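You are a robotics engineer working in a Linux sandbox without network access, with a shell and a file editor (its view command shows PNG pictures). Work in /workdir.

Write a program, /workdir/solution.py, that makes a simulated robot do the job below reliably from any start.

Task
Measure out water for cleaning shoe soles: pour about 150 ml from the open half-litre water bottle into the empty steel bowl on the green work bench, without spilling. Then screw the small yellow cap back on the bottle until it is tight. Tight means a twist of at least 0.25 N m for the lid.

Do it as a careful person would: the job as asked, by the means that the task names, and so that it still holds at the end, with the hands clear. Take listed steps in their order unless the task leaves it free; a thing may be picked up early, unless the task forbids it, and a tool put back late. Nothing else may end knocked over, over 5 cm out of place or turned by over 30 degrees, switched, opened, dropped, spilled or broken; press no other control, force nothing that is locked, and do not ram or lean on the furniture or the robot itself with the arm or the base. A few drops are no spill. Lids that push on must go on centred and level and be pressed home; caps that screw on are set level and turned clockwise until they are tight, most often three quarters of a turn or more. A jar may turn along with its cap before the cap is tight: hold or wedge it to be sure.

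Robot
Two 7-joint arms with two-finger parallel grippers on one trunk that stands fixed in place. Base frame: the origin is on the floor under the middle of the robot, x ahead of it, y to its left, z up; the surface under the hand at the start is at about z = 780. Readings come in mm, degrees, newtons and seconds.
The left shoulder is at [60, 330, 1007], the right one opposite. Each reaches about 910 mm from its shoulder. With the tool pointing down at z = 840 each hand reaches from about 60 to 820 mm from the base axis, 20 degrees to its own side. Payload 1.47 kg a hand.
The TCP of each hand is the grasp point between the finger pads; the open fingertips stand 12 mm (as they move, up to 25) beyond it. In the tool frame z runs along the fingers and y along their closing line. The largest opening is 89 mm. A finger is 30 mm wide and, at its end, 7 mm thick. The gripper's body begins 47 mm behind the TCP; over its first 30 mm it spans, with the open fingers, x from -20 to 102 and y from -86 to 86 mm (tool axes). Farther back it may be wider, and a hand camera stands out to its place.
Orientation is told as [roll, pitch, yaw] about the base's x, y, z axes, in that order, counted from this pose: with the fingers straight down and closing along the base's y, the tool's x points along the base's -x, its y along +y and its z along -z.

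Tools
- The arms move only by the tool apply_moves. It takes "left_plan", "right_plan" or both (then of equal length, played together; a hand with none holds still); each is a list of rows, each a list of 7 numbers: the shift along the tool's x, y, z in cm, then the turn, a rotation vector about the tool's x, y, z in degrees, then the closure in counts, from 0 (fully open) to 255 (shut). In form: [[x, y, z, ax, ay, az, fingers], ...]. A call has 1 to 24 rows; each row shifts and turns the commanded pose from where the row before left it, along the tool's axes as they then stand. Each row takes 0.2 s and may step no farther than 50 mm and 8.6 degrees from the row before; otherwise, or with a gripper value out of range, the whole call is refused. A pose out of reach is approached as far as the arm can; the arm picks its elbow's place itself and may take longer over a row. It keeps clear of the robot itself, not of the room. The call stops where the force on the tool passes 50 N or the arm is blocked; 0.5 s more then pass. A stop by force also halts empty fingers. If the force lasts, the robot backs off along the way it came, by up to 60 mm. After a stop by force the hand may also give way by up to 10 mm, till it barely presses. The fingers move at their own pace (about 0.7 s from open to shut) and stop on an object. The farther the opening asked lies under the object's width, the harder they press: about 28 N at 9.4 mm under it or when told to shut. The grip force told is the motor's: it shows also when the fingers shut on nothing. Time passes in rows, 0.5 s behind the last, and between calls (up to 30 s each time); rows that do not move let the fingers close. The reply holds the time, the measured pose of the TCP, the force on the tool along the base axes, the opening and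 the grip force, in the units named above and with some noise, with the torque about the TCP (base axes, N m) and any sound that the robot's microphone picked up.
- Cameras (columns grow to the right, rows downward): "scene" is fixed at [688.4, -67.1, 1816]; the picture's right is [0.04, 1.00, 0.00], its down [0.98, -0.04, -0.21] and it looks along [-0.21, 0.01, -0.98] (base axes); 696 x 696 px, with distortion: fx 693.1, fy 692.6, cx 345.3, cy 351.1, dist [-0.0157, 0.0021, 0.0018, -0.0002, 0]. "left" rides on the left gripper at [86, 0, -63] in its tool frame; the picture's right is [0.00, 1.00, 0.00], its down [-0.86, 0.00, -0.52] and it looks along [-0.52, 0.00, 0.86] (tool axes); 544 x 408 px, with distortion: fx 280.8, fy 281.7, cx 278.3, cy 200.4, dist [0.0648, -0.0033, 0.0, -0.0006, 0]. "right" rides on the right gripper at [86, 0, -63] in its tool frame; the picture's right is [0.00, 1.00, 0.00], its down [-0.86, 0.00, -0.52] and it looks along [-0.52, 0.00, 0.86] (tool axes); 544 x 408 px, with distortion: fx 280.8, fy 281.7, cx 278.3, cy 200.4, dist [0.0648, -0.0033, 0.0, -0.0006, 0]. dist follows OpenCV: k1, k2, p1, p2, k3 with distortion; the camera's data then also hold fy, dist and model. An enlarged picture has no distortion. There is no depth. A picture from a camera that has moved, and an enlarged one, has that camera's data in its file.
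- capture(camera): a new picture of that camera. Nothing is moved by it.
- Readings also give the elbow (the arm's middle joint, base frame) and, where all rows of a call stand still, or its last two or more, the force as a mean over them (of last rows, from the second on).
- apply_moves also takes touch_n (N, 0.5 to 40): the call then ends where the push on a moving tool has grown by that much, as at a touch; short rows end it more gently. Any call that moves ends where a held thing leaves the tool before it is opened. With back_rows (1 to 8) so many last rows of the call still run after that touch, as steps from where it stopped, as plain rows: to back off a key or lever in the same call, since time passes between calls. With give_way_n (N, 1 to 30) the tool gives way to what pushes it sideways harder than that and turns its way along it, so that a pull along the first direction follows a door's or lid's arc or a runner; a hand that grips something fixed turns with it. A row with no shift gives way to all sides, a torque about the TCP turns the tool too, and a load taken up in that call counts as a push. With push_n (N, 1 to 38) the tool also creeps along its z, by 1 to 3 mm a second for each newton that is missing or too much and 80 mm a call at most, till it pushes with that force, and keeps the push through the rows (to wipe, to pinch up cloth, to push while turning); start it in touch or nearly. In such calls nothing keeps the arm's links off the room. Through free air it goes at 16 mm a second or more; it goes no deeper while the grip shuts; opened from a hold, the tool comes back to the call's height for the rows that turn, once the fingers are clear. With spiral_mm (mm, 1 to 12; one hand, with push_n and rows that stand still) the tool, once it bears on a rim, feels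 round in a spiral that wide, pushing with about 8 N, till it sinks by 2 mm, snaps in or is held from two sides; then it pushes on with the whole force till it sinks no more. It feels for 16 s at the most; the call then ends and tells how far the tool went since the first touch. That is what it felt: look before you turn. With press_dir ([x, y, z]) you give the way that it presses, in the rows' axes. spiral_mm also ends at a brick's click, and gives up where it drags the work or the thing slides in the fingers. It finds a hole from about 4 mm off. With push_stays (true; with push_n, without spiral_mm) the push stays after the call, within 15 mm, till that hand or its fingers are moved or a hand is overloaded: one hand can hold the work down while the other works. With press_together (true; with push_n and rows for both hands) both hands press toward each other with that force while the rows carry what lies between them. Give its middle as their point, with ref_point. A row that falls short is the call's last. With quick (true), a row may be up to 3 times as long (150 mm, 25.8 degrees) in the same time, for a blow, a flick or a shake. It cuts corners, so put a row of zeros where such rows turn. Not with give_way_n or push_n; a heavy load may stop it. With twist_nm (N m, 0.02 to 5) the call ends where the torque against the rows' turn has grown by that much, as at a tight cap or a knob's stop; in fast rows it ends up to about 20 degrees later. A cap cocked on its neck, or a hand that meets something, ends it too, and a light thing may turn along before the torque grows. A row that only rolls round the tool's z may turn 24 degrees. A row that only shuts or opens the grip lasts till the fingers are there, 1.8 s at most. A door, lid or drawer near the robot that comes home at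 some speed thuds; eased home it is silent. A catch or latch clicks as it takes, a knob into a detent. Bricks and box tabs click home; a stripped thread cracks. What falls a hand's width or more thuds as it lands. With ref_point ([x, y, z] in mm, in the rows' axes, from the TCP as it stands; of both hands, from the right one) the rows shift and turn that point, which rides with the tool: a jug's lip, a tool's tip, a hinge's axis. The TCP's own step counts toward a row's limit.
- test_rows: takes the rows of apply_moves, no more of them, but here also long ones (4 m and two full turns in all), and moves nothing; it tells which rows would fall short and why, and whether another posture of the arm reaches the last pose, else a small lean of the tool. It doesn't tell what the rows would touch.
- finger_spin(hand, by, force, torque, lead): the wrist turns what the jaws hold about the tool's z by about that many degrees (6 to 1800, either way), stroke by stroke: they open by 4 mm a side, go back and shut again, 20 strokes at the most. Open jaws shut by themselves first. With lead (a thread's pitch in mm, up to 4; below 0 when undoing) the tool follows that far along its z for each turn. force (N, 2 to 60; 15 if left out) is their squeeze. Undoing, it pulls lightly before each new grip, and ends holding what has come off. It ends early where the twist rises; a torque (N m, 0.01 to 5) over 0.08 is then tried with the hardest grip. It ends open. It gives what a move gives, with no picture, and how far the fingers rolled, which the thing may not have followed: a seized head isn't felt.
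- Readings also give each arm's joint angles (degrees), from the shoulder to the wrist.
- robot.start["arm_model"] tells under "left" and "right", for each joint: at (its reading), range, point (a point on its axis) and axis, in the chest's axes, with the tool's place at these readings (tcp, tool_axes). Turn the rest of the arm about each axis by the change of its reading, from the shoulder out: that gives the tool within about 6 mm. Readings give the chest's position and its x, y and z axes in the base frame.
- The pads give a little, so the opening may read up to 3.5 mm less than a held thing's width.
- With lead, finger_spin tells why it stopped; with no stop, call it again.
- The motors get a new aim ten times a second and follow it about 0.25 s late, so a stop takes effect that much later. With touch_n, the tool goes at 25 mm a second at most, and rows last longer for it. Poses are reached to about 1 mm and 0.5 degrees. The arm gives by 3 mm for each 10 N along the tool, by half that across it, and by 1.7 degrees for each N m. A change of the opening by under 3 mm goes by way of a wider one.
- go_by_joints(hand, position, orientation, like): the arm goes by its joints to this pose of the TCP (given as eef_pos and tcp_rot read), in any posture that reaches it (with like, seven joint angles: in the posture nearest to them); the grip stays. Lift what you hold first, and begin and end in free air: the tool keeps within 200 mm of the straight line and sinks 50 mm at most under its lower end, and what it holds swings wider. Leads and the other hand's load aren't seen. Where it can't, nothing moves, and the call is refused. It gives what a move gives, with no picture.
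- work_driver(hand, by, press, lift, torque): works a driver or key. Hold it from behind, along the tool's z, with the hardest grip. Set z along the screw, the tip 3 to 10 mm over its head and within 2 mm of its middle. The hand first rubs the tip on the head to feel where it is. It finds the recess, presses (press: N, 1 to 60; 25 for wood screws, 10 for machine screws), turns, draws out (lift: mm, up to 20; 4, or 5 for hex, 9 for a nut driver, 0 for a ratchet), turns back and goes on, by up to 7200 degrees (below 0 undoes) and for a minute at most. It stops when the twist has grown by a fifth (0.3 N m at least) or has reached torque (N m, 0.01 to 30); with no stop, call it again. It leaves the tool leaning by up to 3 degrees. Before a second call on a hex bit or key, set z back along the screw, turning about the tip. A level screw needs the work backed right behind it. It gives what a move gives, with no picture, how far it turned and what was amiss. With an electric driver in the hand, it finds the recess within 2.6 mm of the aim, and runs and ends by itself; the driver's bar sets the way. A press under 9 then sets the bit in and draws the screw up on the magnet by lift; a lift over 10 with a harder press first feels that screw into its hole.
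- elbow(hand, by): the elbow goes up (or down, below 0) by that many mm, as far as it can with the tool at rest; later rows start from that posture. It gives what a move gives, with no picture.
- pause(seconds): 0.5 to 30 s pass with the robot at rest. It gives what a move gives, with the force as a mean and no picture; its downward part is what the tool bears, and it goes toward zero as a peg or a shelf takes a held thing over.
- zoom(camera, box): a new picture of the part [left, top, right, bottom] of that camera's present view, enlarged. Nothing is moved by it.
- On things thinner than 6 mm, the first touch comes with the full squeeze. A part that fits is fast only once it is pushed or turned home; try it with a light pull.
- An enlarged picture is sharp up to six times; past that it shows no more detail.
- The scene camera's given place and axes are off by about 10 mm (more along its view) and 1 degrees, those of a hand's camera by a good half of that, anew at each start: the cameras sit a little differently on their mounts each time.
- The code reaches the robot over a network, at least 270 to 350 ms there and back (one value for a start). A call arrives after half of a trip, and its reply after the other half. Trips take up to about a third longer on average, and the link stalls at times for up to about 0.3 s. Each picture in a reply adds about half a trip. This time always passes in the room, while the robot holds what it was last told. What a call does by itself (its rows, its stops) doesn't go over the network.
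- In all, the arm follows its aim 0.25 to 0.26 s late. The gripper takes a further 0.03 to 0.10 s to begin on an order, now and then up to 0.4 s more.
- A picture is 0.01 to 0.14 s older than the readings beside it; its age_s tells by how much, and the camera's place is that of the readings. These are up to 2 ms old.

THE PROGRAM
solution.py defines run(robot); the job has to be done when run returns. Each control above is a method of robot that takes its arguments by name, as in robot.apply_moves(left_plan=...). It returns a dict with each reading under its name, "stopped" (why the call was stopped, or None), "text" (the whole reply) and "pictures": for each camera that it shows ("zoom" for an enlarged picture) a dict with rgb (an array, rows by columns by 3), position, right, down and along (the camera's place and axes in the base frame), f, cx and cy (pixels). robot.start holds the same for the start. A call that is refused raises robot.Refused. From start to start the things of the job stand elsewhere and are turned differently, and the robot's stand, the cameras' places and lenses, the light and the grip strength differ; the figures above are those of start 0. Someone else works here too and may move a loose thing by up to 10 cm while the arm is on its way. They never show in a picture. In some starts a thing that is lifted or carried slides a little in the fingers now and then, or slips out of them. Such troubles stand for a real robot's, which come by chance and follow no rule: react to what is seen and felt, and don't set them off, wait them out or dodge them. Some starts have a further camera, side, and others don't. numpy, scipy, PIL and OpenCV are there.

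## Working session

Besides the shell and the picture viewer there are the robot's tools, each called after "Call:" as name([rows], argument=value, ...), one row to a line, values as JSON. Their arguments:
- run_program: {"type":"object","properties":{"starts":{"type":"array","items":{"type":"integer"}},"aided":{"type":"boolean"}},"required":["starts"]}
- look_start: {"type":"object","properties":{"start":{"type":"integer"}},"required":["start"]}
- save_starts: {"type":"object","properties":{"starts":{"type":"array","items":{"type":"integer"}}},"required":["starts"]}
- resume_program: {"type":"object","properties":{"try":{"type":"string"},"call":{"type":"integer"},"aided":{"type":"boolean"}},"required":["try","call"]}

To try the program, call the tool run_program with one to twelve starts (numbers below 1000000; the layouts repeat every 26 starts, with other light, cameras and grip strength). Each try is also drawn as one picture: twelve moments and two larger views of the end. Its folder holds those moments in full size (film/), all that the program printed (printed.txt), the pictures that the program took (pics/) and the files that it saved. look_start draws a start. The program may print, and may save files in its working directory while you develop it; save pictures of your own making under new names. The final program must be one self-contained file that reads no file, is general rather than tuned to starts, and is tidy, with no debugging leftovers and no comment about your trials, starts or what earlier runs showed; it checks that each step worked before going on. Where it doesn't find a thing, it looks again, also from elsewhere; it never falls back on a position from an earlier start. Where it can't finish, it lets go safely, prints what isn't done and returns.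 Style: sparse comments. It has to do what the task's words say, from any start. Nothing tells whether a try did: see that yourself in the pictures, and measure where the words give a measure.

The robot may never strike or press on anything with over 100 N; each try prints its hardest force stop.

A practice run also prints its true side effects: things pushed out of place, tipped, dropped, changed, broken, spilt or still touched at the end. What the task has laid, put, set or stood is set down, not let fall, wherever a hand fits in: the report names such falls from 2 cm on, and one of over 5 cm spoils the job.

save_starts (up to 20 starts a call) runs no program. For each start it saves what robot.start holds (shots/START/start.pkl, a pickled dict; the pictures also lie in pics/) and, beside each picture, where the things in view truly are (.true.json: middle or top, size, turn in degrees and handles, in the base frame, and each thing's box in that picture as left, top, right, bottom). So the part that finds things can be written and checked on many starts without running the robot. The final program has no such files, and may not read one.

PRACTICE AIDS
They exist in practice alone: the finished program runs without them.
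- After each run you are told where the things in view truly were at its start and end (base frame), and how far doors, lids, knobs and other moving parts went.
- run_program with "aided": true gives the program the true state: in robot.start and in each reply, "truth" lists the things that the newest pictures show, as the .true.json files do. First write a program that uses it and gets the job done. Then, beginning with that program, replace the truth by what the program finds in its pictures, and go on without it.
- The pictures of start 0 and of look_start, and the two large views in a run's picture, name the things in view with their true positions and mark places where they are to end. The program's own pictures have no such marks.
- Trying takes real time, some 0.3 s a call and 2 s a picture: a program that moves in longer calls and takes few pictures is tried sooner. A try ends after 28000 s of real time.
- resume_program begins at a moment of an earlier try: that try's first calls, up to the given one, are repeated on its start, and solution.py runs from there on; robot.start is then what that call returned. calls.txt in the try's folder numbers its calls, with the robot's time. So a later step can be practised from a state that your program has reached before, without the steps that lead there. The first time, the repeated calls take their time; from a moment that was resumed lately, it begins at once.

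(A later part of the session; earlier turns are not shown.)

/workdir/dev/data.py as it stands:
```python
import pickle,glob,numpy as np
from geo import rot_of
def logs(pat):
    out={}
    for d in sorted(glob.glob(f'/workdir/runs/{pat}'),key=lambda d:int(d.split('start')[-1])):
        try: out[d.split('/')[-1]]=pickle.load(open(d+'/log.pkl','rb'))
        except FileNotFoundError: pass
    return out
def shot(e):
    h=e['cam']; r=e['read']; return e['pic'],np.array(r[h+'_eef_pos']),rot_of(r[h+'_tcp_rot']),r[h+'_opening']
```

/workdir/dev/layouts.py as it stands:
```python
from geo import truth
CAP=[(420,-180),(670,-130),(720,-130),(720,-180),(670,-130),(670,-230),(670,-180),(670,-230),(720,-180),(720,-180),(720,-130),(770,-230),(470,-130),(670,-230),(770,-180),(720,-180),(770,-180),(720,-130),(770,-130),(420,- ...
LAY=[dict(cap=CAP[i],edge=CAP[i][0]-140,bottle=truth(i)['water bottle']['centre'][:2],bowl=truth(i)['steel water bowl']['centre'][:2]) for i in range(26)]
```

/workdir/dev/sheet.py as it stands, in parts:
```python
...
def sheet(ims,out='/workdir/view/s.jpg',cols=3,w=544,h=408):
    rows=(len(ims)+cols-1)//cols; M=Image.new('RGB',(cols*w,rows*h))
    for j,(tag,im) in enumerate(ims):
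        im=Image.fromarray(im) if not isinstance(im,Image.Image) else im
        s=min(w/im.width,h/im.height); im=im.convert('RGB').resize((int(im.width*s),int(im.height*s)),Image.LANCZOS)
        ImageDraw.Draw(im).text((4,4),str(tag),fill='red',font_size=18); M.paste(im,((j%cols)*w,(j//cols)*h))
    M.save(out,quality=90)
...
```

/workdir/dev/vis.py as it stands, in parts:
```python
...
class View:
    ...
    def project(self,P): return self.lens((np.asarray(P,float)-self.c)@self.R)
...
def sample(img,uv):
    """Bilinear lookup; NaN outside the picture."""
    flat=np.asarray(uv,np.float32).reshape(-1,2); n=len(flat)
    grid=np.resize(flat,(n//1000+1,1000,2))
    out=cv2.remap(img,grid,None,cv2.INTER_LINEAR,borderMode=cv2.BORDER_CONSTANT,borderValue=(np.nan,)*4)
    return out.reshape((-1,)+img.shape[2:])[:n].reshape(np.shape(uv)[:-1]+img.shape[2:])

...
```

```bash
cd /workdir; cat > /tmp/a.py <<'E'
import sys; sys.path.insert(0,'/workdir/dev')
from data import *; from sheet import sheet
from layouts import LAY
L=logs('008_*')
for k,l in L.items(): print(k,[(e['tag'],e['cam']) for e in l]); break
ims=[]
for k in ['008_start0','008_start5','008_start18']:
    for e in L[k]:
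        if e['tag'] in('s1','pre200'): ims.append((k+e['tag']+e['cam'],e['pic']['rgb']))
sheet(ims)
for i,l in enumerate(LAY): print(i,l)
import json; print(json.dumps(L['008_start0'][2]['truth'])[:2500])
E
python3 /tmp/a.py
```

```text
008_start0 [('start', 'left'), ('start', 'right'), ('s1', 'left'), ('s1', 'right'), ('s2', 'right'), ('s2', 'left'), ('pre200', 'left'), ('pre110', 'left'), ('pre60', 'left')]
0 {'cap': (420, -180), 'edge': 280, 'bottle': [715.0, -131.0], 'bowl': [362.0, 180.0]}
1 {'cap': (670, -130), 'edge': 530, 'bottle': [747.0, -64.0], 'bowl': [882.0, 200.0]}
2 {'cap': (720, -130), 'edge': 580, 'bottle': [846.0, 141.0], 'bowl': [893.0, 307.0]}
3 {'cap': (720, -180), 'edge': 580, 'bottle': [672.0, 14.0], 'bowl': [772.0, 251.0]}
4 {'cap': (670, -130), 'edge': 530, 'bottle': [823.0, 54.0], 'bowl': [605.0, 208.0]}
5 {'cap': (670, -230), 'edge': 530, 'bottle': [901.0, 124.0], 'bowl': [790.0, 297.0]}
6 {'cap': (670, -180), 'edge': 530, 'bottle': [626.0, -310.0], 'bowl': [643.0, 136.0]}
7 {'cap': (670, -230), 'edge': 530, 'bottle': [818.0, -110.0], 'bowl': [735.0, 160.0]}
8 {'cap': (720, -180), 'edge': 580, 'bottle': [701.0, -60.0], 'bowl': [707.0, 271.0]}
9 {'cap': (720, -180), 'edge': 580, 'bottle': [858.0, 50.0], 'bowl': [743.0, 485.0]}
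10 {'cap': (720, -130), 'edge': 580, 'bottle': [786.0, 237.0], 'bowl': [689.0, 498.0]}
11 {'cap': (770, -230), 'edge': 630, 'bottle': [809.0, -50.0], 'bowl': [726.0, 232.0]}
12 {'cap': (470, -130), 'edge': 330, 'bottle': [749.0, -129.0], 'bowl': [711.0, 262.0]}
13 {'cap': (670, -230), 'edge': 530, 'bottle': [631.0, -111.0], 'bowl': [736.0, 297.0]}
14 {'cap': (770, -180), 'edge': 630, 'bottle': [693.0, -99.0], 'bowl': [706.0, 151.0]}
15 {'cap': (720, -180), 'edge': 580, 'bottle': [694.0, -12.0], 'bowl': [718.0, 250.0]}
16 {'cap': (770, -180), 'edge': 630, 'bottle': [694.0, 107.0], 'bowl': [834.0, 335.0]}
17 {'cap': (720, -130), 'edge': 580, 'bottle': [781.0, 141.0], 'bowl': [926.0, 388.0]}
18 {'cap': (770, -130), 'edge': 630, 'bottle': [852.0, -118.0], 'bowl': [747.0, 332.0]}
19 {'cap': (420, -280), 'edge': 280, 'bottle': [701.0, -175.0], 'bowl': [496.0, 241.0]}
20 {'cap': (670, -130), 'edge': 530, 'bottle': [903.0, 99.0], 'bowl': [738.0, 362.0]}
21 {'cap': (720, -230), 'edge': 580, 'bottle': [626.0, -232.0], 'bowl': [860.0, 47.0]}
22 {'cap': (670, -130), 'edge': 530, 'bottle': [724.0, -216.0], 'bowl': [683.0, 186.0]}
23 {'cap': (670, -230), 'edge': 530, 'bottle': [561.0, 10.0], 'bowl': [787.0, 196.0]}
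24 {'cap': (670, -180), 'edge': 530, 'bottle': [743.0, -131.0], 'bowl': [735.0, 197.0]}
25 {'cap': (770, -180), 'edge': 630, 'bottle': [763.0, 74.0], 'bowl': [761.0, 386.0]}
[{"name": "water bottle", "centre": [715.0, -131.0, 886.0], "size": [64.0, 64.0, 213.0], "yaw": 179.0, "tilt": 0, "foot_top_z": [780.0, 993.0]}, {"name": "steel water bowl", "centre": [362.0, 180.0, 813.0], "size": [170.0, 166.0, 66.0], "yaw": 24.0, "tilt": 0, "foot_top_z": [780.0, 846.0]}, {"name": "lid", "centre": [420.0, -180.0, 786.0], "size": [32.0, 32.0, 13.0], "yaw": -90.0, "tilt": 0, "foot_top_z": [780.0, 793.0]}, {"name": "sole brush", "centre": [646.0, -280.0, 797.0], "size": [95.0, 36.0, 34.0], "yaw": -70.0, "tilt": 0, "foot_top_z": [780.0, 814.0]}]
```

View /workdir/view/s.jpg

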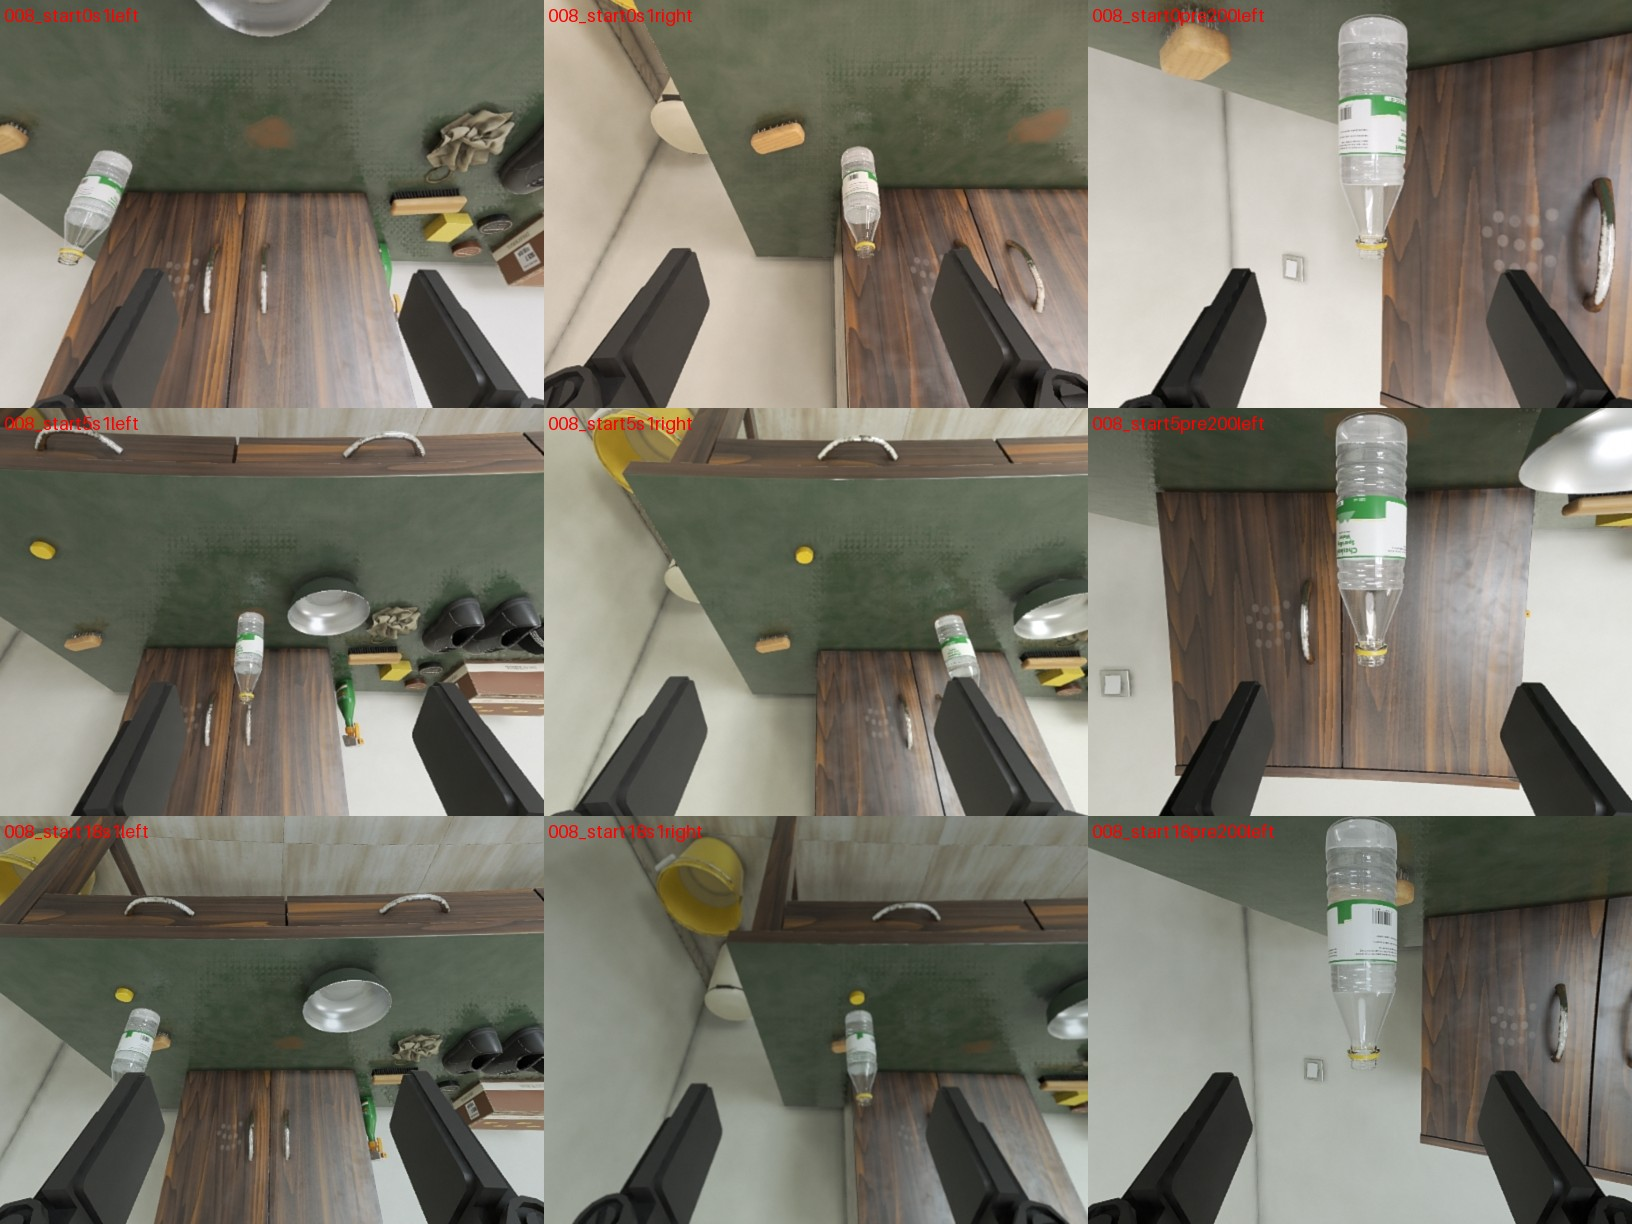

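```bash
cd /workdir; cat > /tmp/a.py <<'E'
import sys; sys.path.insert(0,'/workdir/dev')
from data import *; from sheet import sheet
L=logs('008_*')
ims=[]
for k in ['008_start0','008_start5','008_start21']:
    for e in L[k]:
        if e['tag'] in('start','s2'): 
            ims.append((k+e['tag']+e['cam'],e['pic']['rgb'])); print(k,e['tag'],e['cam'],e['read'][e['cam']+'_eef_pos'],e['read'][e['cam']+'_tcp_rot'])
sheet(ims,cols=4,w=408,h=306)
E
python3 /tmp/a.py
```

```text
008_start0 start left [382.1, 86.4, 1187.8] [0.0, 0.0, 0.0]
008_start0 start right [347.0, -181.1, 1129.2] [0.0, 0.0, 0.0]
008_start0 s2 right [449.9, -329.7, 1250.2] [0.1, 75.1, -160.0]
008_start0 s2 left [450.5, 130.1, 1080.1] [0.2, -45.2, -20.2]
008_start5 start left [339.6, 195.3, 1152.3] [0.0, 0.0, 0.0]
008_start5 start right [376.4, -108.3, 1149.1] [0.0, 0.0, 0.0]
008_start5 s2 right [449.9, -330.2, 1250.3] [-0.1, 74.8, -160.2]
008_start5 s2 left [449.8, 129.6, 1079.9] [-0.2, -45.0, -20.0]
008_start21 start left [319.2, 27.1, 1176.7] [0.0, 0.0, 0.0]
008_start21 start right [319.0, -227.3, 1168.2] [0.0, 0.0, 0.0]
008_start21 s2 right [450.2, -330.6, 1249.6] [-0.7, 74.9, -160.9]
008_start21 s2 left [450.0, 130.5, 1079.7] [-0.3, -45.0, -19.8]
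```

View /workdir/view/s.jpg

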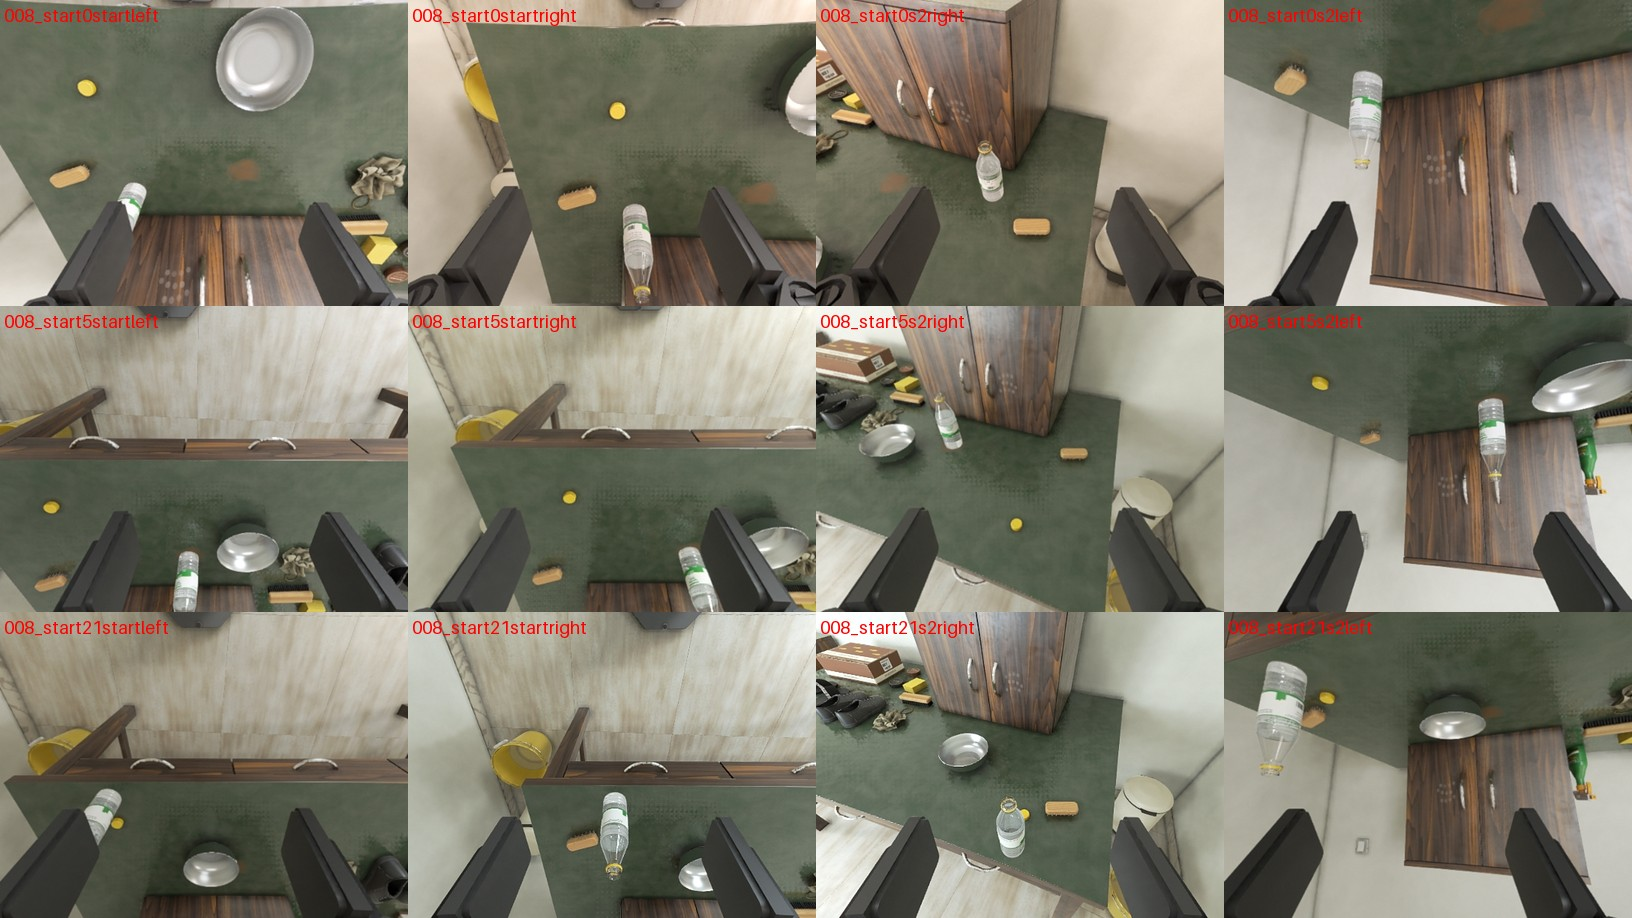

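```bash
cd /workdir; ls runs/008_start0 runs/008_start0/pics; head -c 1200 runs/008_start0/calls.txt; echo; cat runs/008_start0/pics/$(ls runs/008_start0/pics | grep json | tail -1); cat > /tmp/a.py <<'E'
import sys; sys.path.insert(0,'/workdir/dev')
from data import *; from vis import *
from layouts import LAY
np.set_printoptions(precision=2,suppress=True,linewidth=200)
L=logs('008_*')
for k,l in L.items():
    lay=LAY[int(k.split('start')[1])%26]
    for e in l:
        if e['tag'] in('s1',) or (e['tag']=='s2' and e['cam']=='right'):
            v=View(e['pic']); g=np.stack(np.meshgrid(np.arange(lay['edge']+20,lay['edge']+500,8),np.arange(-380,400,8),[780]),-1).reshape(-1,3)
            c=sample(v.rgb,v.project(g)); b=np.nanmedian(c,0)
            f=np.r_[v.rgb[310:330,110:130].reshape(-1,3)]; f=np.median(f,0)
            cap=sample(v.rgb,v.project([[*lay['cap'],793]]))[0]
            print(k[4:],e['tag'],e['cam'][0],'bench',b,b/b[1],'fing',f,'cap',cap,'p99',np.percentile(v.rgb.reshape(-1,3),97,0))
E
python3 /tmp/a.py 2>/dev/null
```

```text
runs/008_start0:
calls.txt
film
film.png
log.pkl
pics
printed.txt
solution.py

runs/008_start0/pics:
000_left.json
000_left.png
000_right.json
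000_right.png
000_scene.json
000_scene.png
002_left.json
002_left.png
003_right.json
003_right.png
006_right.json
006_right.png
008_left.json
008_left.png
012_left.json
012_left.png
014_left.json
014_left.png
017_left.json
017_left.png
1 2.4 s apply_moves
2 2.7 s capture
3 3.3 s capture
4 8.8 s go_by_joints
5 9.2 s capture
6 13.1 s go_by_joints
7 13.5 s capture
8 14.0 s test_rows
9 16.1 s apply_moves
10 16.6 s capture
11 18.2 s apply_moves
12 18.6 s capture
13 20.1 s apply_moves
14 20.5 s capture

{"position": [582.1, -68.4, 850.4], "right": [0.4288, 0.9034, -0.001], "down": [-0.1011, 0.0491, 0.9937], "along": [0.8978, -0.426, 0.1123], "f": 280.8, "cx": 278.3, "cy": 200.4, "fy": 281.7, "dist": [0.0648, -0.0033, 0.0, -0.0006, 0], "model": "radial", "age_s": 0.039}start0 s1 l bench [85.82 90.34 74.08] [0.95 1.   0.82] fing [64. 63. 61.] cap [nan nan nan] p99 [217. 214. 212.]
start0 s1 r bench [96.5  97.57 75.81] [0.99 1.   0.78] fing [74. 68. 63.] cap [nan nan nan] p99 [212. 199. 183.]
start0 s2 r bench [95.   96.53 76.96] [0.98 1.   0.8 ] fing [57. 52. 46.] cap [nan nan nan] p99 [231. 217. 200.]
start1 s1 l bench [81.91 84.66 64.52] [0.97 1.   0.76] fing [54. 51. 45.] cap [216.64 182.85  56.11] p99 [221. 211. 196.]
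start1 s1 r bench [103.67 112.16  90.1 ] [0.92 1.   0.8 ] fing [83. 82. 77.] cap [130.14 121.96  53.55] p99 [240. 238. 222.]
start1 s2 r bench [ 96.95 105.66  85.12] [0.92 1.   0.81] fing [60. 58. 51.] cap [235.61 204.71  66.67] p99 [237. 230. 216.]
start2 s1 l bench [81.18 88.83 71.38] [0.91 1.   0.8 ] fing [59. 60. 57.] cap [215. 186.  52.] p99 [203. 203. 194.]
start2 s1 r bench [72.27 78.56 63.  ] [0.92 1.   0.8 ] fing [56. 57. 55.] cap [68.12 70.59 46.02] p99 [178. 177. 169.]
start2 s2 r bench [75.12 82.   66.48] [0.92 1.   0.81] fing [46. 45. 40.] cap [170.71 140.86  36.35] p99 [195. 188. 179.]
start4 s1 l bench [102.69 113.06  92.45] [0.91 1.   0.82] fing [79. 81. 76.] cap [254.84 232.34  69.66] p99 [254. 254. 250.]
start4 s1 r bench [76.7  78.41 60.6 ] [0.98 1.   0.77] fing [59.5 56.  52. ] cap [213.94 175.84  43.44] p99 [190. 180. 166.]
start4 s2 r bench [82.06 84.16 66.2 ] [0.97 1.   0.79] fing [50.5 46.5 40. ] cap [216.5 179.5  49. ] p99 [212. 197. 183.]
start5 s1 l bench [77.93 85.22 70.  ] [0.91 1.   0.82] fing [90.  77.5 61. ] cap [197.36 171.83  54.76] p99 [221. 222. 217.]
start5 s1 r bench [83.   91.65 72.92] [0.91 1.   0.8 ] fing [71.  71.5 68. ] cap [223.43 195.08  52.65] p99 [206. 205. 192.]
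start5 s2 r bench [86.6  95.08 77.15] [0.91 1.   0.81] fing [53. 53. 47.] cap [217.72 193.72  56.36] p99 [224. 222. 210.]
start6 s1 l bench [80.91 90.28 76.  ] [0.9  1.   0.84] fing [66. 68. 68.] cap [136.7  128.89  68.41] p99 [217. 223. 223.]
start6 s1 r bench [75.33 84.16 67.21] [0.9 1.  0.8] fing [59. 61. 60.] cap [207.12 184.33  69.24] p99 [196. 200. 191.]
start6 s2 r bench [79.51 89.28 73.81] [0.89 1.   0.83] fing [71. 71. 67.] cap [216.43 192.43  59.87] p99 [220. 219. 209.]
start7 s1 l bench [78.32 84.38 66.  ] [0.93 1.   0.78] fing [51. 51. 47.] cap [175.73 151.36  34.17] p99 [215. 216. 207.]
start7 s1 r bench [73.23 75.29 56.74] [0.97 1.   0.75] fing [58. 55. 50.] cap [200.91 164.91  38.91] p99 [188. 178. 163.]
start7 s2 r bench [89.12 91.87 70.95] [0.97 1.   0.77] fing [53. 49. 42.] cap [228.25 190.25  49.2 ] p99 [232. 217. 200.]
start17 s1 l bench [79.18 88.47 74.58] [0.89 1.   0.84] fing [52. 53. 52.] cap [209.02 186.35  57.7 ] p99 [211. 218. 216.]
start17 s1 r bench [64.66 67.3  54.47] [0.96 1.   0.81] fing [44. 43. 42.] cap [188.65 157.    43.76] p99 [167. 159. 152.]
start17 s2 r bench [77.1  79.97 65.88] [0.96 1.   0.82] fing [49.  45.5 42. ] cap [212.59 175.03  48.59] p99 [211. 198. 189.]
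start18 s1 l bench [71.   80.68 65.48] [0.88 1.   0.81] fing [58. 60. 57.] cap [192.5  176.    53.75] p99 [188. 193. 188.]
start18 s1 r bench [59.36 68.09 54.16] [0.87 1.   0.8 ] fing [47. 49. 46.] cap [173.   156.    41.09] p99 [160. 165. 156.]
start18 s2 r bench [65.91 75.38 61.  ] [0.87 1.   0.81] fing [61. 63. 59.] cap [181.25 166.03  47.34] p99 [179. 183. 177.]
start20 s1 l bench [83.09 90.   74.27] [0.92 1.   0.83] fing [71. 71. 68.] cap [219.48 189.33  55.84] p99 [232. 230. 221.]
start20 s1 r bench [64.38 71.65 58.38] [0.9  1.   0.81] fing [52. 53. 52.] cap [186.4  162.4   44.35] p99 [169. 171. 164.]
start20 s2 r bench [73.34 81.56 67.78] [0.9  1.   0.83] fing [46. 46. 42.] cap [201.05 175.96  53.89] p99 [199. 197. 187.]
start21 s1 l bench [84.3  90.46 72.26] [0.93 1.   0.8 ] fing [70. 69. 64.] cap [102.52  93.43  47.14] p99 [208. 208. 199.]
start21 s1 r bench [81.78 90.65 75.  ] [0.9  1.   0.83] fing [57.5 59.5 58. ] cap [198.53 205.53 205.33] p99 [192. 195. 187.]
start21 s2 r bench [ 94.   104.78  87.66] [0.9  1.   0.84] fing [55. 55. 51.] cap [232.6  207.81  58.57] p99 [242. 244. 238.]
start23 s1 l bench [107.21 109.75  86.28] [0.98 1.   0.79] fing [68.  65.  59.5] cap [254.64 220.22  81.62] p99 [255. 255. 247.]
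start23 s1 r bench [63.78 75.03 60.69] [0.85 1.   0.81] fing [51.  55.5 54. ] cap [176.44 163.06  42.36] p99 [167. 172. 168.]
start23 s2 r bench [70.37 82.2  67.86] [0.86 1.   0.83] fing [41. 44. 41.] cap [192.34 180.12  66.22] p99 [187. 194. 187.]
```

```bash
cd /workdir
cat > /tmp/a.py <<'E'
import sys; sys.path.insert(0,'/workdir/dev')
from data import *; from sheet import sheet
ims=[]
for k,l in {**logs('004*'),**logs('007*')}.items():
    for e in l:
        print(k,e['tag'],e['cam'],e['pic']['rgb'].shape,e['read'][e['cam']+'_eef_pos'] if e['cam']!='scene' else '', [ (t['name'][:5],t['centre']) for t in e['truth'] or [] if t['name'] in('lid','water bottle')])
        if (e['cam']=='left' and k[:3]=='004') or (e['cam']=='right' and k[:3]=='007'): ims.append((k+e['tag']+e['cam'],e['pic']['rgb']))
sheet(ims[:12])
E
python3 /tmp/a.py
```

```text
004_start8 far left (408, 544, 3) [541.5, 14.5, 970.8] [('water', [701.0, -60.0, 886.0]), ('lid', [720.0, -180.0, 786.0])]
004_start8 near left (408, 544, 3) [637.2, -29.5, 915.1] [('water', [701.0, -60.0, 886.0]), ('lid', [720.0, -180.0, 786.0])]
004_start8 at left (408, 544, 3) [701.2, -59.6, 877.7] [('water', [701.0, -60.0, 886.0]), ('lid', [720.0, -180.0, 786.0])]
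004_start8 shut left (408, 544, 3) [700.2, -59.6, 877.7] [('water', [701.0, -60.0, 887.0]), ('lid', [720.0, -180.0, 786.0])]
004_start8 side right (408, 544, 3) [567.4, -213.4, 1014.6] [('water', [701.0, -60.0, 886.0]), ('lid', [720.0, -180.0, 786.0])]
004_start8 sidez right (410, 544, 3) [567.4, -213.4, 1014.6] [('water', [701.0, -60.0, 886.0]), ('lid', [720.0, -180.0, 786.0])]
004_start8  scene (696, 696, 3)  [('water', [701.0, -60.0, 886.0]), ('lid', [720.0, -180.0, 786.0])]
004_start8 held left (408, 544, 3) [701.7, -59.8, 891.6] [('water', [703.0, -60.0, 900.0]), ('lid', [720.0, -180.0, 786.0])]
007_start8 cap130 right (408, 544, 3) [710.0, -209.9, 910.2] [('water', [646.0, -61.0, 887.0]), ('lid', [720.0, -180.0, 786.0])]
007_start8 cap55 right (408, 544, 3) [720.4, -180.3, 835.5] [('water', [646.0, -61.0, 887.0]), ('lid', [720.0, -180.0, 786.0])]
007_start8 low right (408, 544, 3) [720.5, -180.2, 806.9] [('water', [646.0, -61.0, 887.0]), ('lid', [720.0, -180.0, 786.0])]
007_start8 held right (408, 544, 3) [719.5, -180.5, 849.8] [('water', [646.0, -61.0, 887.0]), ('lid', [719.0, -181.0, 831.0])]
007_start8 l left (408, 544, 3) [644.8, -60.5, 878.6] [('water', [646.0, -61.0, 887.0]), ('lid', [639.0, -209.0, 1025.0])]
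007_start8 over50 right (408, 544, 3) [646.3, -60.2, 1043.1] [('water', [646.0, -60.0, 887.0]), ('lid', [646.0, -61.0, 1027.0])]
007_start8 over36 right (408, 544, 3) [646.7, -61.2, 1028.9] [('water', [646.0, -61.0, 887.0]), ('lid', [646.0, -61.0, 1013.0])]
007_start8 touch right (408, 544, 3) [645.6, -61.1, 1009.0] [('water', [646.0, -61.0, 887.0]), ('lid', [645.0, -61.0, 993.0])]
007_start8 spun right (408, 544, 3) [645.3, -60.9, 1006.5] [('water', [644.0, -60.0, 887.0]), ('lid', [645.0, -60.0, 990.0])]
```

View /workdir/view/s.jpg

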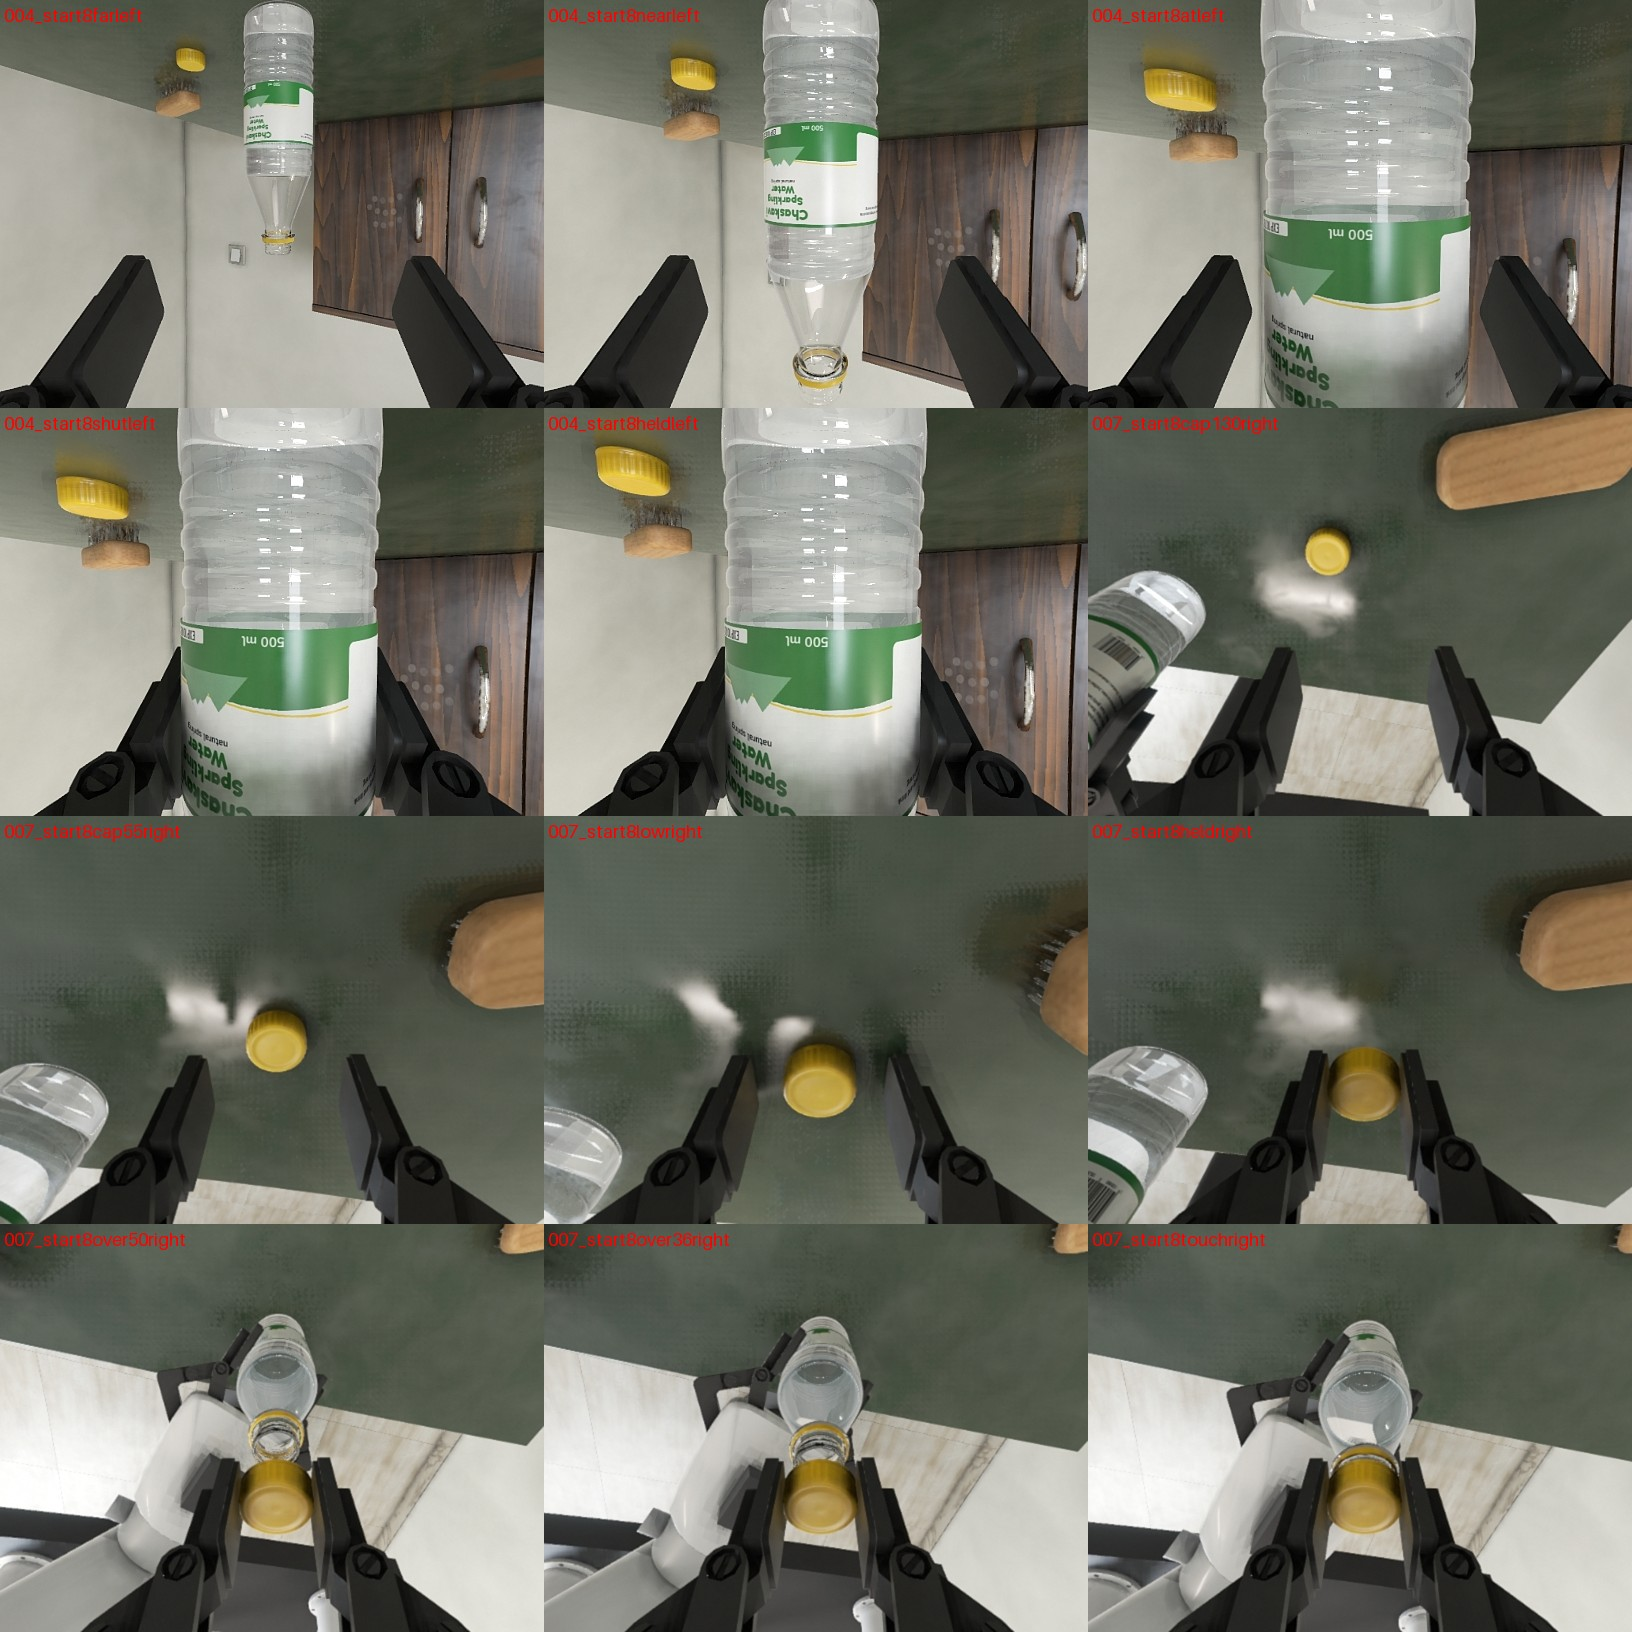

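```bash
cd /workdir; cat > dev/see.py <<'E'
import cv2
import numpy as np
from scipy.spatial.transform import Rotation

# Lengths in mm, angles in degrees, forces in N; heights of things are counted from their foot.
BENCH = 780.0
BOTTLE_R, BOTTLE_H, LABEL, RING = 32.0, 213.0, (62.0, 118.0), 194.0
BOWL_R, BOWL_H = 84.0, 66.0
CAP_R, CAP_H = 16.0, 13.0
BENCH_TINT = np.array([0.915, 1.0, 0.815])

LENS_AT = np.array([86.3, 0.0, -63.1])
LENS_AXES = np.array([[0, 1, 0], [-0.8563, 0, -0.5165], [-0.5165, 0, 0.8563]]).T
UP = np.array([0.0, 0.0, 1.0])

CELL = 4.0
GRID = np.stack(np.meshgrid(np.arange(150, 1200, CELL), np.arange(-600, 800, CELL), indexing="ij"), -1)


def turn(vector):
    return Rotation.from_rotvec(vector, degrees=True).as_matrix()


def norm(v):
    return np.linalg.norm(v, axis=-1)


def ramp(x, low, high):
    return np.clip((x - low) / (high - low), 0, 1)


def at_height(xy, height):
    xy = np.asarray(xy, float)[..., :2]
    return np.concatenate([xy, np.full(xy.shape[:-1] + (1,), BENCH + height)], -1)


def circle(radius, angles):
    a = np.radians(angles)
    return radius * np.stack([np.cos(a), np.sin(a), 0 * a], -1)


def azimuth(v):
    return np.degrees(np.arctan2(v[..., 1], v[..., 0]))


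def sample(image, uv):
    """Bilinear lookup; NaN outside the picture."""
    flat = np.asarray(uv, np.float32).reshape(-1, 2)
    padded = np.resize(flat, (len(flat) // 1000 + 1, 1000, 2))
    out = cv2.remap(image, padded, None, cv2.INTER_LINEAR, borderValue=(np.nan,) * 4)
    return out.reshape((-1,) + image.shape[2:])[:len(flat)].reshape(np.shape(uv)[:-1] + image.shape[2:])


class Mount:
    """What a hand camera's own data leave out: its true seat on the hand and its colour cast."""

    def __init__(self):
        self.offset, self.shift, self.tilt, self.gain = np.zeros(3), np.zeros(3), np.zeros(3), np.ones(3)


class View:
    """A hand camera's picture with its geometry."""

    def __init__(self, picture, mount, opening):
        self.picture, self.opening = picture, opening
        u, _, vt = np.linalg.svd(np.array([picture["right"], picture["down"], picture["along"]], float).T)
        self.tool = u @ vt @ LENS_AXES.T
        self.tcp = np.array(picture["position"]) - self.tool @ LENS_AT - mount.offset
        self.eye = self.tcp + self.tool @ (LENS_AT + LENS_AXES @ mount.shift)
        self.axes = u @ vt @ turn(mount.tilt)
        self.focal = np.array([picture["f"], picture.get("fy", picture["f"])])
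        self.centre = np.array([picture["cx"], picture["cy"]])
        self.dist = picture.get("dist", np.zeros(5))
        self.rgb = (picture["rgb"] * mount.gain).astype(np.float32)
        self.clear = self.clear_of_fingers()

    def lens(self, q):
        xy = np.clip(q[..., :2] / np.maximum(q[..., 2:], 1e-3), -9, 9)
        r2 = np.minimum((xy ** 2).sum(-1, keepdims=True), 3)
        k1, k2, p1, p2, k3 = self.dist
        gain = 1 + r2 * (k1 + r2 * (k2 + r2 * k3)) + 2 * (p2 * xy[..., :1] + p1 * xy[..., 1:])
        return (xy * gain + r2 * [p2, p1]) * self.focal + self.centre

    def project(self, points):
        return self.lens((points - self.eye) @ self.axes)

    def clear_of_fingers(self):
        hidden = np.zeros(self.rgb.shape[:2], np.uint8)
        tip = 15 + 13 * ramp(self.opening, 89, 50)
        for side in (-1, 1):
            corners = [[x, side * (self.opening / 2 + y), z] for x in (-17, 17)
                       for y, z in ((-2, tip), (11, tip), (-2, -50), (40, -50))]
            uv = self.project(self.tcp + np.array(corners) @ self.tool.T)
            cv2.fillConvexPoly(hidden, cv2.convexHull(np.clip(uv, -9000, 9000).astype(np.int32)), 1)
        return np.where(hidden, np.nan, 1).astype(np.float32)

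    def chroma(self):
        r, g, b = np.moveaxis(np.log(cv2.GaussianBlur(self.rgb, (0, 0), 0.7) + 10), -1, 0)
        return r - g, g - b, g

    def yellow(self):
        warm, lack_blue, _ = self.chroma()
        return ramp(lack_blue, 0.35, 0.8) * ramp(warm, -0.15, 0) * ramp(warm, 0.42, 0.27)

    def green(self):
        warm, lack_blue, _ = self.chroma()
        return ramp(warm, -0.25, -0.45) * ramp(lack_blue, 0.15, 0.35)

    def pale(self):
        warm, lack_blue, light = self.chroma()
        return ramp(light, 4.7, 4.95) * ramp(lack_blue, 0.2, 0.1) * ramp(abs(warm), 0.2, 0.1)

    def bench(self):
        warm, lack_blue, light = self.chroma()
        return (warm < -0.01) & (warm > -0.35) & (lack_blue > 0.08) & (lack_blue < 0.5) & (light < 5.0)

    def plan(self, image, height):
        """The image laid on the level plane at this height over the bench."""
        return sample(image.astype(np.float32) * self.clear, self.project(at_height(GRID, height)))


def normals(uv, inside):
    t = np.gradient(uv, axis=0)
    n = np.stack([t[:, 1], -t[:, 0]], -1)
    n /= norm(n)[:, None] + 1e-9
    return n * np.sign(((uv - inside) * n).sum(-1, keepdims=True))


def curves(project, parts):
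    """Pixels and outward normals of curves, each given with a point on its inner side."""
    uv = [project(points) for points, _ in parts]
    return np.concatenate(uv), np.concatenate([normals(u, project(p[1])) for u, p in zip(uv, parts)])


def step_across(image, blur):
    """Gives a function for how much the image rises along normals."""
    image = cv2.GaussianBlur(image.astype(np.float32), (0, 0), blur).reshape(image.shape)
    return lambda uv, n: sample(image, uv + blur * n) - sample(image, uv - blur * n)


def fit_outline(outline, edges, start, spread, reaches, floor):
    """Moves outline(x) -> (pixels, normals) onto edges; returns x and the share of the seen outline found."""
    start, spread = np.array(start, float), np.array(spread, float)
    x = start.copy()
    for reach in reaches:
        uv, n = outline(x)
        t = np.arange(-reach - 1, reach + 1.01, 0.5)
        strength = edges(uv[:, None] + t[:, None] * n[:, None], n[:, None])
        seen = np.isfinite(strength).all(1)
        strength = np.nan_to_num(strength)
        best = (strength * np.exp(-0.5 * (t / (1.5 * reach)) ** 2))[:, 1:-1].argmax(1) + 1
        a, b, c = (strength[np.arange(len(uv)), best + i] for i in (-1, 0, 1))
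        gap = t[best] + 0.25 * np.clip((a - c) / np.minimum(a - 2 * b + c, -1e-9), -1, 1)
        trust = (seen & (b > floor)) * np.minimum(b / (3 * floor), 1)
        slope = np.stack([((outline(x + d)[0] - uv) * n).sum(1) / 0.1 for d in 0.1 * np.eye(len(x))], 1)
        step = np.zeros(len(x))
        for scale in (reach, reach / 2, reach / 4, reach / 4):
            weighted = slope.T * trust / (1 + ((gap - slope @ step) / max(scale, 0.4)) ** 2) ** 2
            step = np.linalg.solve(weighted @ slope + np.diag(spread ** -2), weighted @ gap + (start - x) / spread ** 2)
        x = x + step
    found = (trust > 0) & (abs(gap - slope @ step) < 0.6 * reach)
    return x, found.sum() / max(seen.sum(), len(seen) / 2)


def calibrate(pictures, places, opening):
    """The camera's mount, from where it shows the open, empty fingers and how it shows the bench."""
    mount = Mount()
    views = [View(picture, mount, opening) for picture in pictures]
    parts = []
    for side in (-1, 1):
        for a, b, n in (([-14.9, 0.7, 8], [-14.9, 0.7, -24], 14), ([-11, 0.7, 11.3], [11, 0.7, 11.3], 8),
                        ([13.7, 2.7, 12.3], [13.7, 6.2, 12.3], 5), ([13.7, 9.3, 9], [13.7, 9.3, -1], 6),
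                        ([13.7, 10.2, -9], [13.7, 10.2, -22], 8)):
            edge = (np.r_[np.linspace(a, b, n), [[0, 3.7, -5]]] + [0, opening / 2, 0]) * [1, side, 1]
            edge = (edge - LENS_AT) @ LENS_AXES
            parts.append((edge[:-1], edge[-1]))
    light = np.dstack([np.log(view.rgb.mean(2) + 12) for view in views[:4]])

    def outline(x):
        return curves(lambda q: views[0].lens((q - x[:3]) @ turn(x[3:])), parts)

    def edges(blur):
        rise = step_across(light, blur)
        return lambda uv, n: np.tanh(rise(uv, n) / 0.5).mean(-1)

    steps = np.arange(-18, 18.1, 1.5)
    shifts = np.stack(np.meshgrid(steps, steps, steps), -1).reshape(-1, 3)
    shifted = views[0].lens(np.concatenate([part[0] for part in parts]) - shifts[:, None])
    score = np.nan_to_num(edges(2.5)(shifted, outline(np.zeros(6))[1]), nan=0.1).mean(1)
    x, share = fit_outline(outline, edges(1.0), np.r_[shifts[score.argmax()], 0, 0, 0],
                           (5, 5, 5, 0.1, 0.1, 0.15), (6, 4, 3, 2, 2), 0.05)
    mount.shift, mount.tilt = x[:3], x[3:]
    mount.offset = np.median([view.tcp - place for view, place in zip(views, places)], 0)

    colours = np.concatenate([sample(v.rgb, v.project(at_height(GRID[::3, ::3], 0))).reshape(-1, 3) for v in views])
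    tint = colours / (colours[:, 1:2] + 1)
    greenish = (tint[:, 0] < 1.03) & (tint[:, 2] < 0.9) & (tint[:, 2] > 0.6) & (colours[:, 1] < 150)
    if greenish.any():
        mount.gain = BENCH_TINT * 92 / np.median(colours[greenish], 0)
    return mount, share
E
cat > dev/load.py <<'E'
import sys,os,pickle; sys.path.insert(0,'/workdir/dev')
from data import *; from layouts import LAY
import see; from see import *
np.set_printoptions(precision=2,suppress=True,linewidth=200)
def load8(fresh=False):
    L=logs('008_*'); out={}
    f='/tmp/mounts8.pkl'; M=pickle.load(open(f,'rb')) if os.path.exists(f) and not fresh else {}
    for k,l in L.items():
        n=int(k.split('start')[1]); V={}
        for cam in('left','right'):
            es=[e for e in l if e['cam']==cam]
            if (n,cam) not in M:
                c=[e for e in es if e['tag'] in('start','s1')]
                M[n,cam]=calibrate([e['pic'] for e in c],[shot(e)[1] for e in c],88.7)
            for e in es: V[e['tag'],cam]=View(e['pic'],M[n,cam][0],88.7)
        out[n]=V
    pickle.dump(M,open(f,'wb'))
    return out,M
E
cat > /tmp/a.py <<'E'
import sys; sys.path.insert(0,'/workdir/dev')
from load import *; from sheet import sheet
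import time; t=time.time()
D,M=load8(True); print(time.time()-t)
for k,(m,s) in M.items(): print(k,m.shift,m.tilt,m.offset,m.gain,round(s,2))
ims=[]
for n in (0,5,18,21,7,2):
    v=D[n]['pre200','left']; b=np.array(LAY[n]['bottle']); d=b-v.eye[:2]; d/=norm(d); s=np.array([d[1],-d[0]])
    U,Z=np.meshgrid(np.arange(-45,45,.25),np.arange(225,-15,-.25))
    P=np.dstack([b[0]+U*s[0],b[1]+U*s[1],780+Z]); im=np.nan_to_num(sample(v.rgb,v.project(P))).clip(0,255).astype(np.uint8)
    for z in range(0,221,20): im[int((225-z)*4),:25]=(255,0,0)
    for u in(-32,-16,0,16,32): im[::8,int((u+45)*4)]=(255,0,0)
    ims.append((n,im))
sheet(ims,cols=6,w=280,h=750)
E
python3 /tmp/a.py
```

```text
4.283363103866577
(0, 'left') [-3.99 -1.86 -2.71] [ 0.   -0.   -0.06] [-0.36  0.7  -0.82] [0.86 0.89 0.87] 0.82
(0, 'right') [ 1.04  5.65 -1.59] [-0.01 -0.03 -0.18] [ 0.37 -0.77  0.1 ] [0.93 1.01 1.04] 0.96
(1, 'left') [ 2.52 -7.91  3.82] [0.01 0.01 0.06] [ 0.55  0.17 -0.26] [1.07 1.13 1.21] 0.91
(1, 'right') [ 1.6   6.31 -5.56] [-0.01  0.04  0.1 ] [-0.64 -0.54 -0.05] [0.92 0.92 0.94] 1.0
(2, 'left') [-0.99  4.47  6.42] [-0.   -0.02 -0.18] [ 0.24 -0.66 -0.18] [1.14 1.14 1.16] 0.95
(2, 'right') [1.51 5.28 4.29] [-0.01  0.02  0.2 ] [0.17 0.71 0.2 ] [1.25 1.25 1.27] 0.88
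(4, 'left') [0.47 2.58 6.24] [-0.01  0.    0.06] [-0.59  0.03 -0.18] [0.88 0.87 0.88] 0.92
(4, 'right') [-1.26  2.82 -0.31] [0.   0.03 0.18] [0.77 0.09 0.33] [1.19 1.26 1.33] 1.0
(5, 'left') [-7.82 -2.52  0.94] [-0.   -0.   -0.01] [-0.62  0.26 -0.2 ] [1.06 1.07 1.05] 0.55
(5, 'right') [ 0.75 -0.83  0.76] [ 0.01 -0.01 -0.07] [0.89 0.07 0.45] [1.03 1.03 1.05] 0.99
(6, 'left') [-0.27 -0.52  9.97] [-0.01 -0.01 -0.04] [ 1.03  0.   -0.1 ] [1.17 1.13 1.12] 0.77
(6, 'right') [-4.96  1.65  3.22] [ 0.01 -0.04 -0.22] [-0.87 -0.38  0.12] [1.2  1.17 1.18] 0.89
(7, 'left') [-2.08 -4.31 10.79] [-0.    0.03  0.17] [ 0.7   0.85 -0.41] [1.14 1.16 1.21] 0.97
(7, 'right') [ 1.26 -3.03  0.71] [0.   0.02 0.11] [-0.25 -0.96  0.16] [1.16 1.23 1.33] 0.95
(17, 'left') [  0.28  -1.96 -11.03] [ 0.01 -0.01 -0.05] [ 0.55 -0.84 -0.23] [1.11 1.08 1.05] 0.9
(17, 'right') [-3.55  1.19  7.72] [-0.01  0.02  0.12] [-0.51  0.72  0.24] [1.24 1.31 1.31] 0.79
(18, 'left') [0.64 3.56 0.36] [-0.01  0.02  0.12] [-0.6  -0.27 -0.16] [1.2  1.15 1.14] 0.95
(18, 'right') [ -0.14  -3.44 -12.33] [ 0.01 -0.01 -0.02] [0.98 0.78 0.09] [1.28 1.24 1.23] 0.85
(20, 'left') [ 2.35  1.64 12.58] [-0.   -0.02 -0.14] [ 1.    0.06 -0.56] [1.11 1.11 1.11] 0.82
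(20, 'right') [ 2.33 -1.26 -3.78] [ 0.    0.01 -0.05] [-0.82 -0.85  0.22] [1.24 1.22 1.2 ] 0.96
(21, 'left') [8.99 3.18 8.03] [0.   0.02 0.04] [ 0.59  0.5  -0.39] [1.15 1.17 1.2 ] 0.87
(21, 'right') [ 0.35 -2.15  1.2 ] [ 0.01 -0.01 -0.08] [-0.64 -0.16 -0.12] [1.09 1.07 1.06] 1.0
(23, 'left') [-3.61  2.97  0.44] [-0.   -0.01  0.03] [ 0.26  0.75 -0.32] [0.97 1.03 1.07] 0.68
(23, 'right') [ 5.3  -7.3  -2.05] [ 0.01 -0.01  0.01] [ 0.2  -0.95  0.15] [1.3  1.22 1.21] 0.89
```

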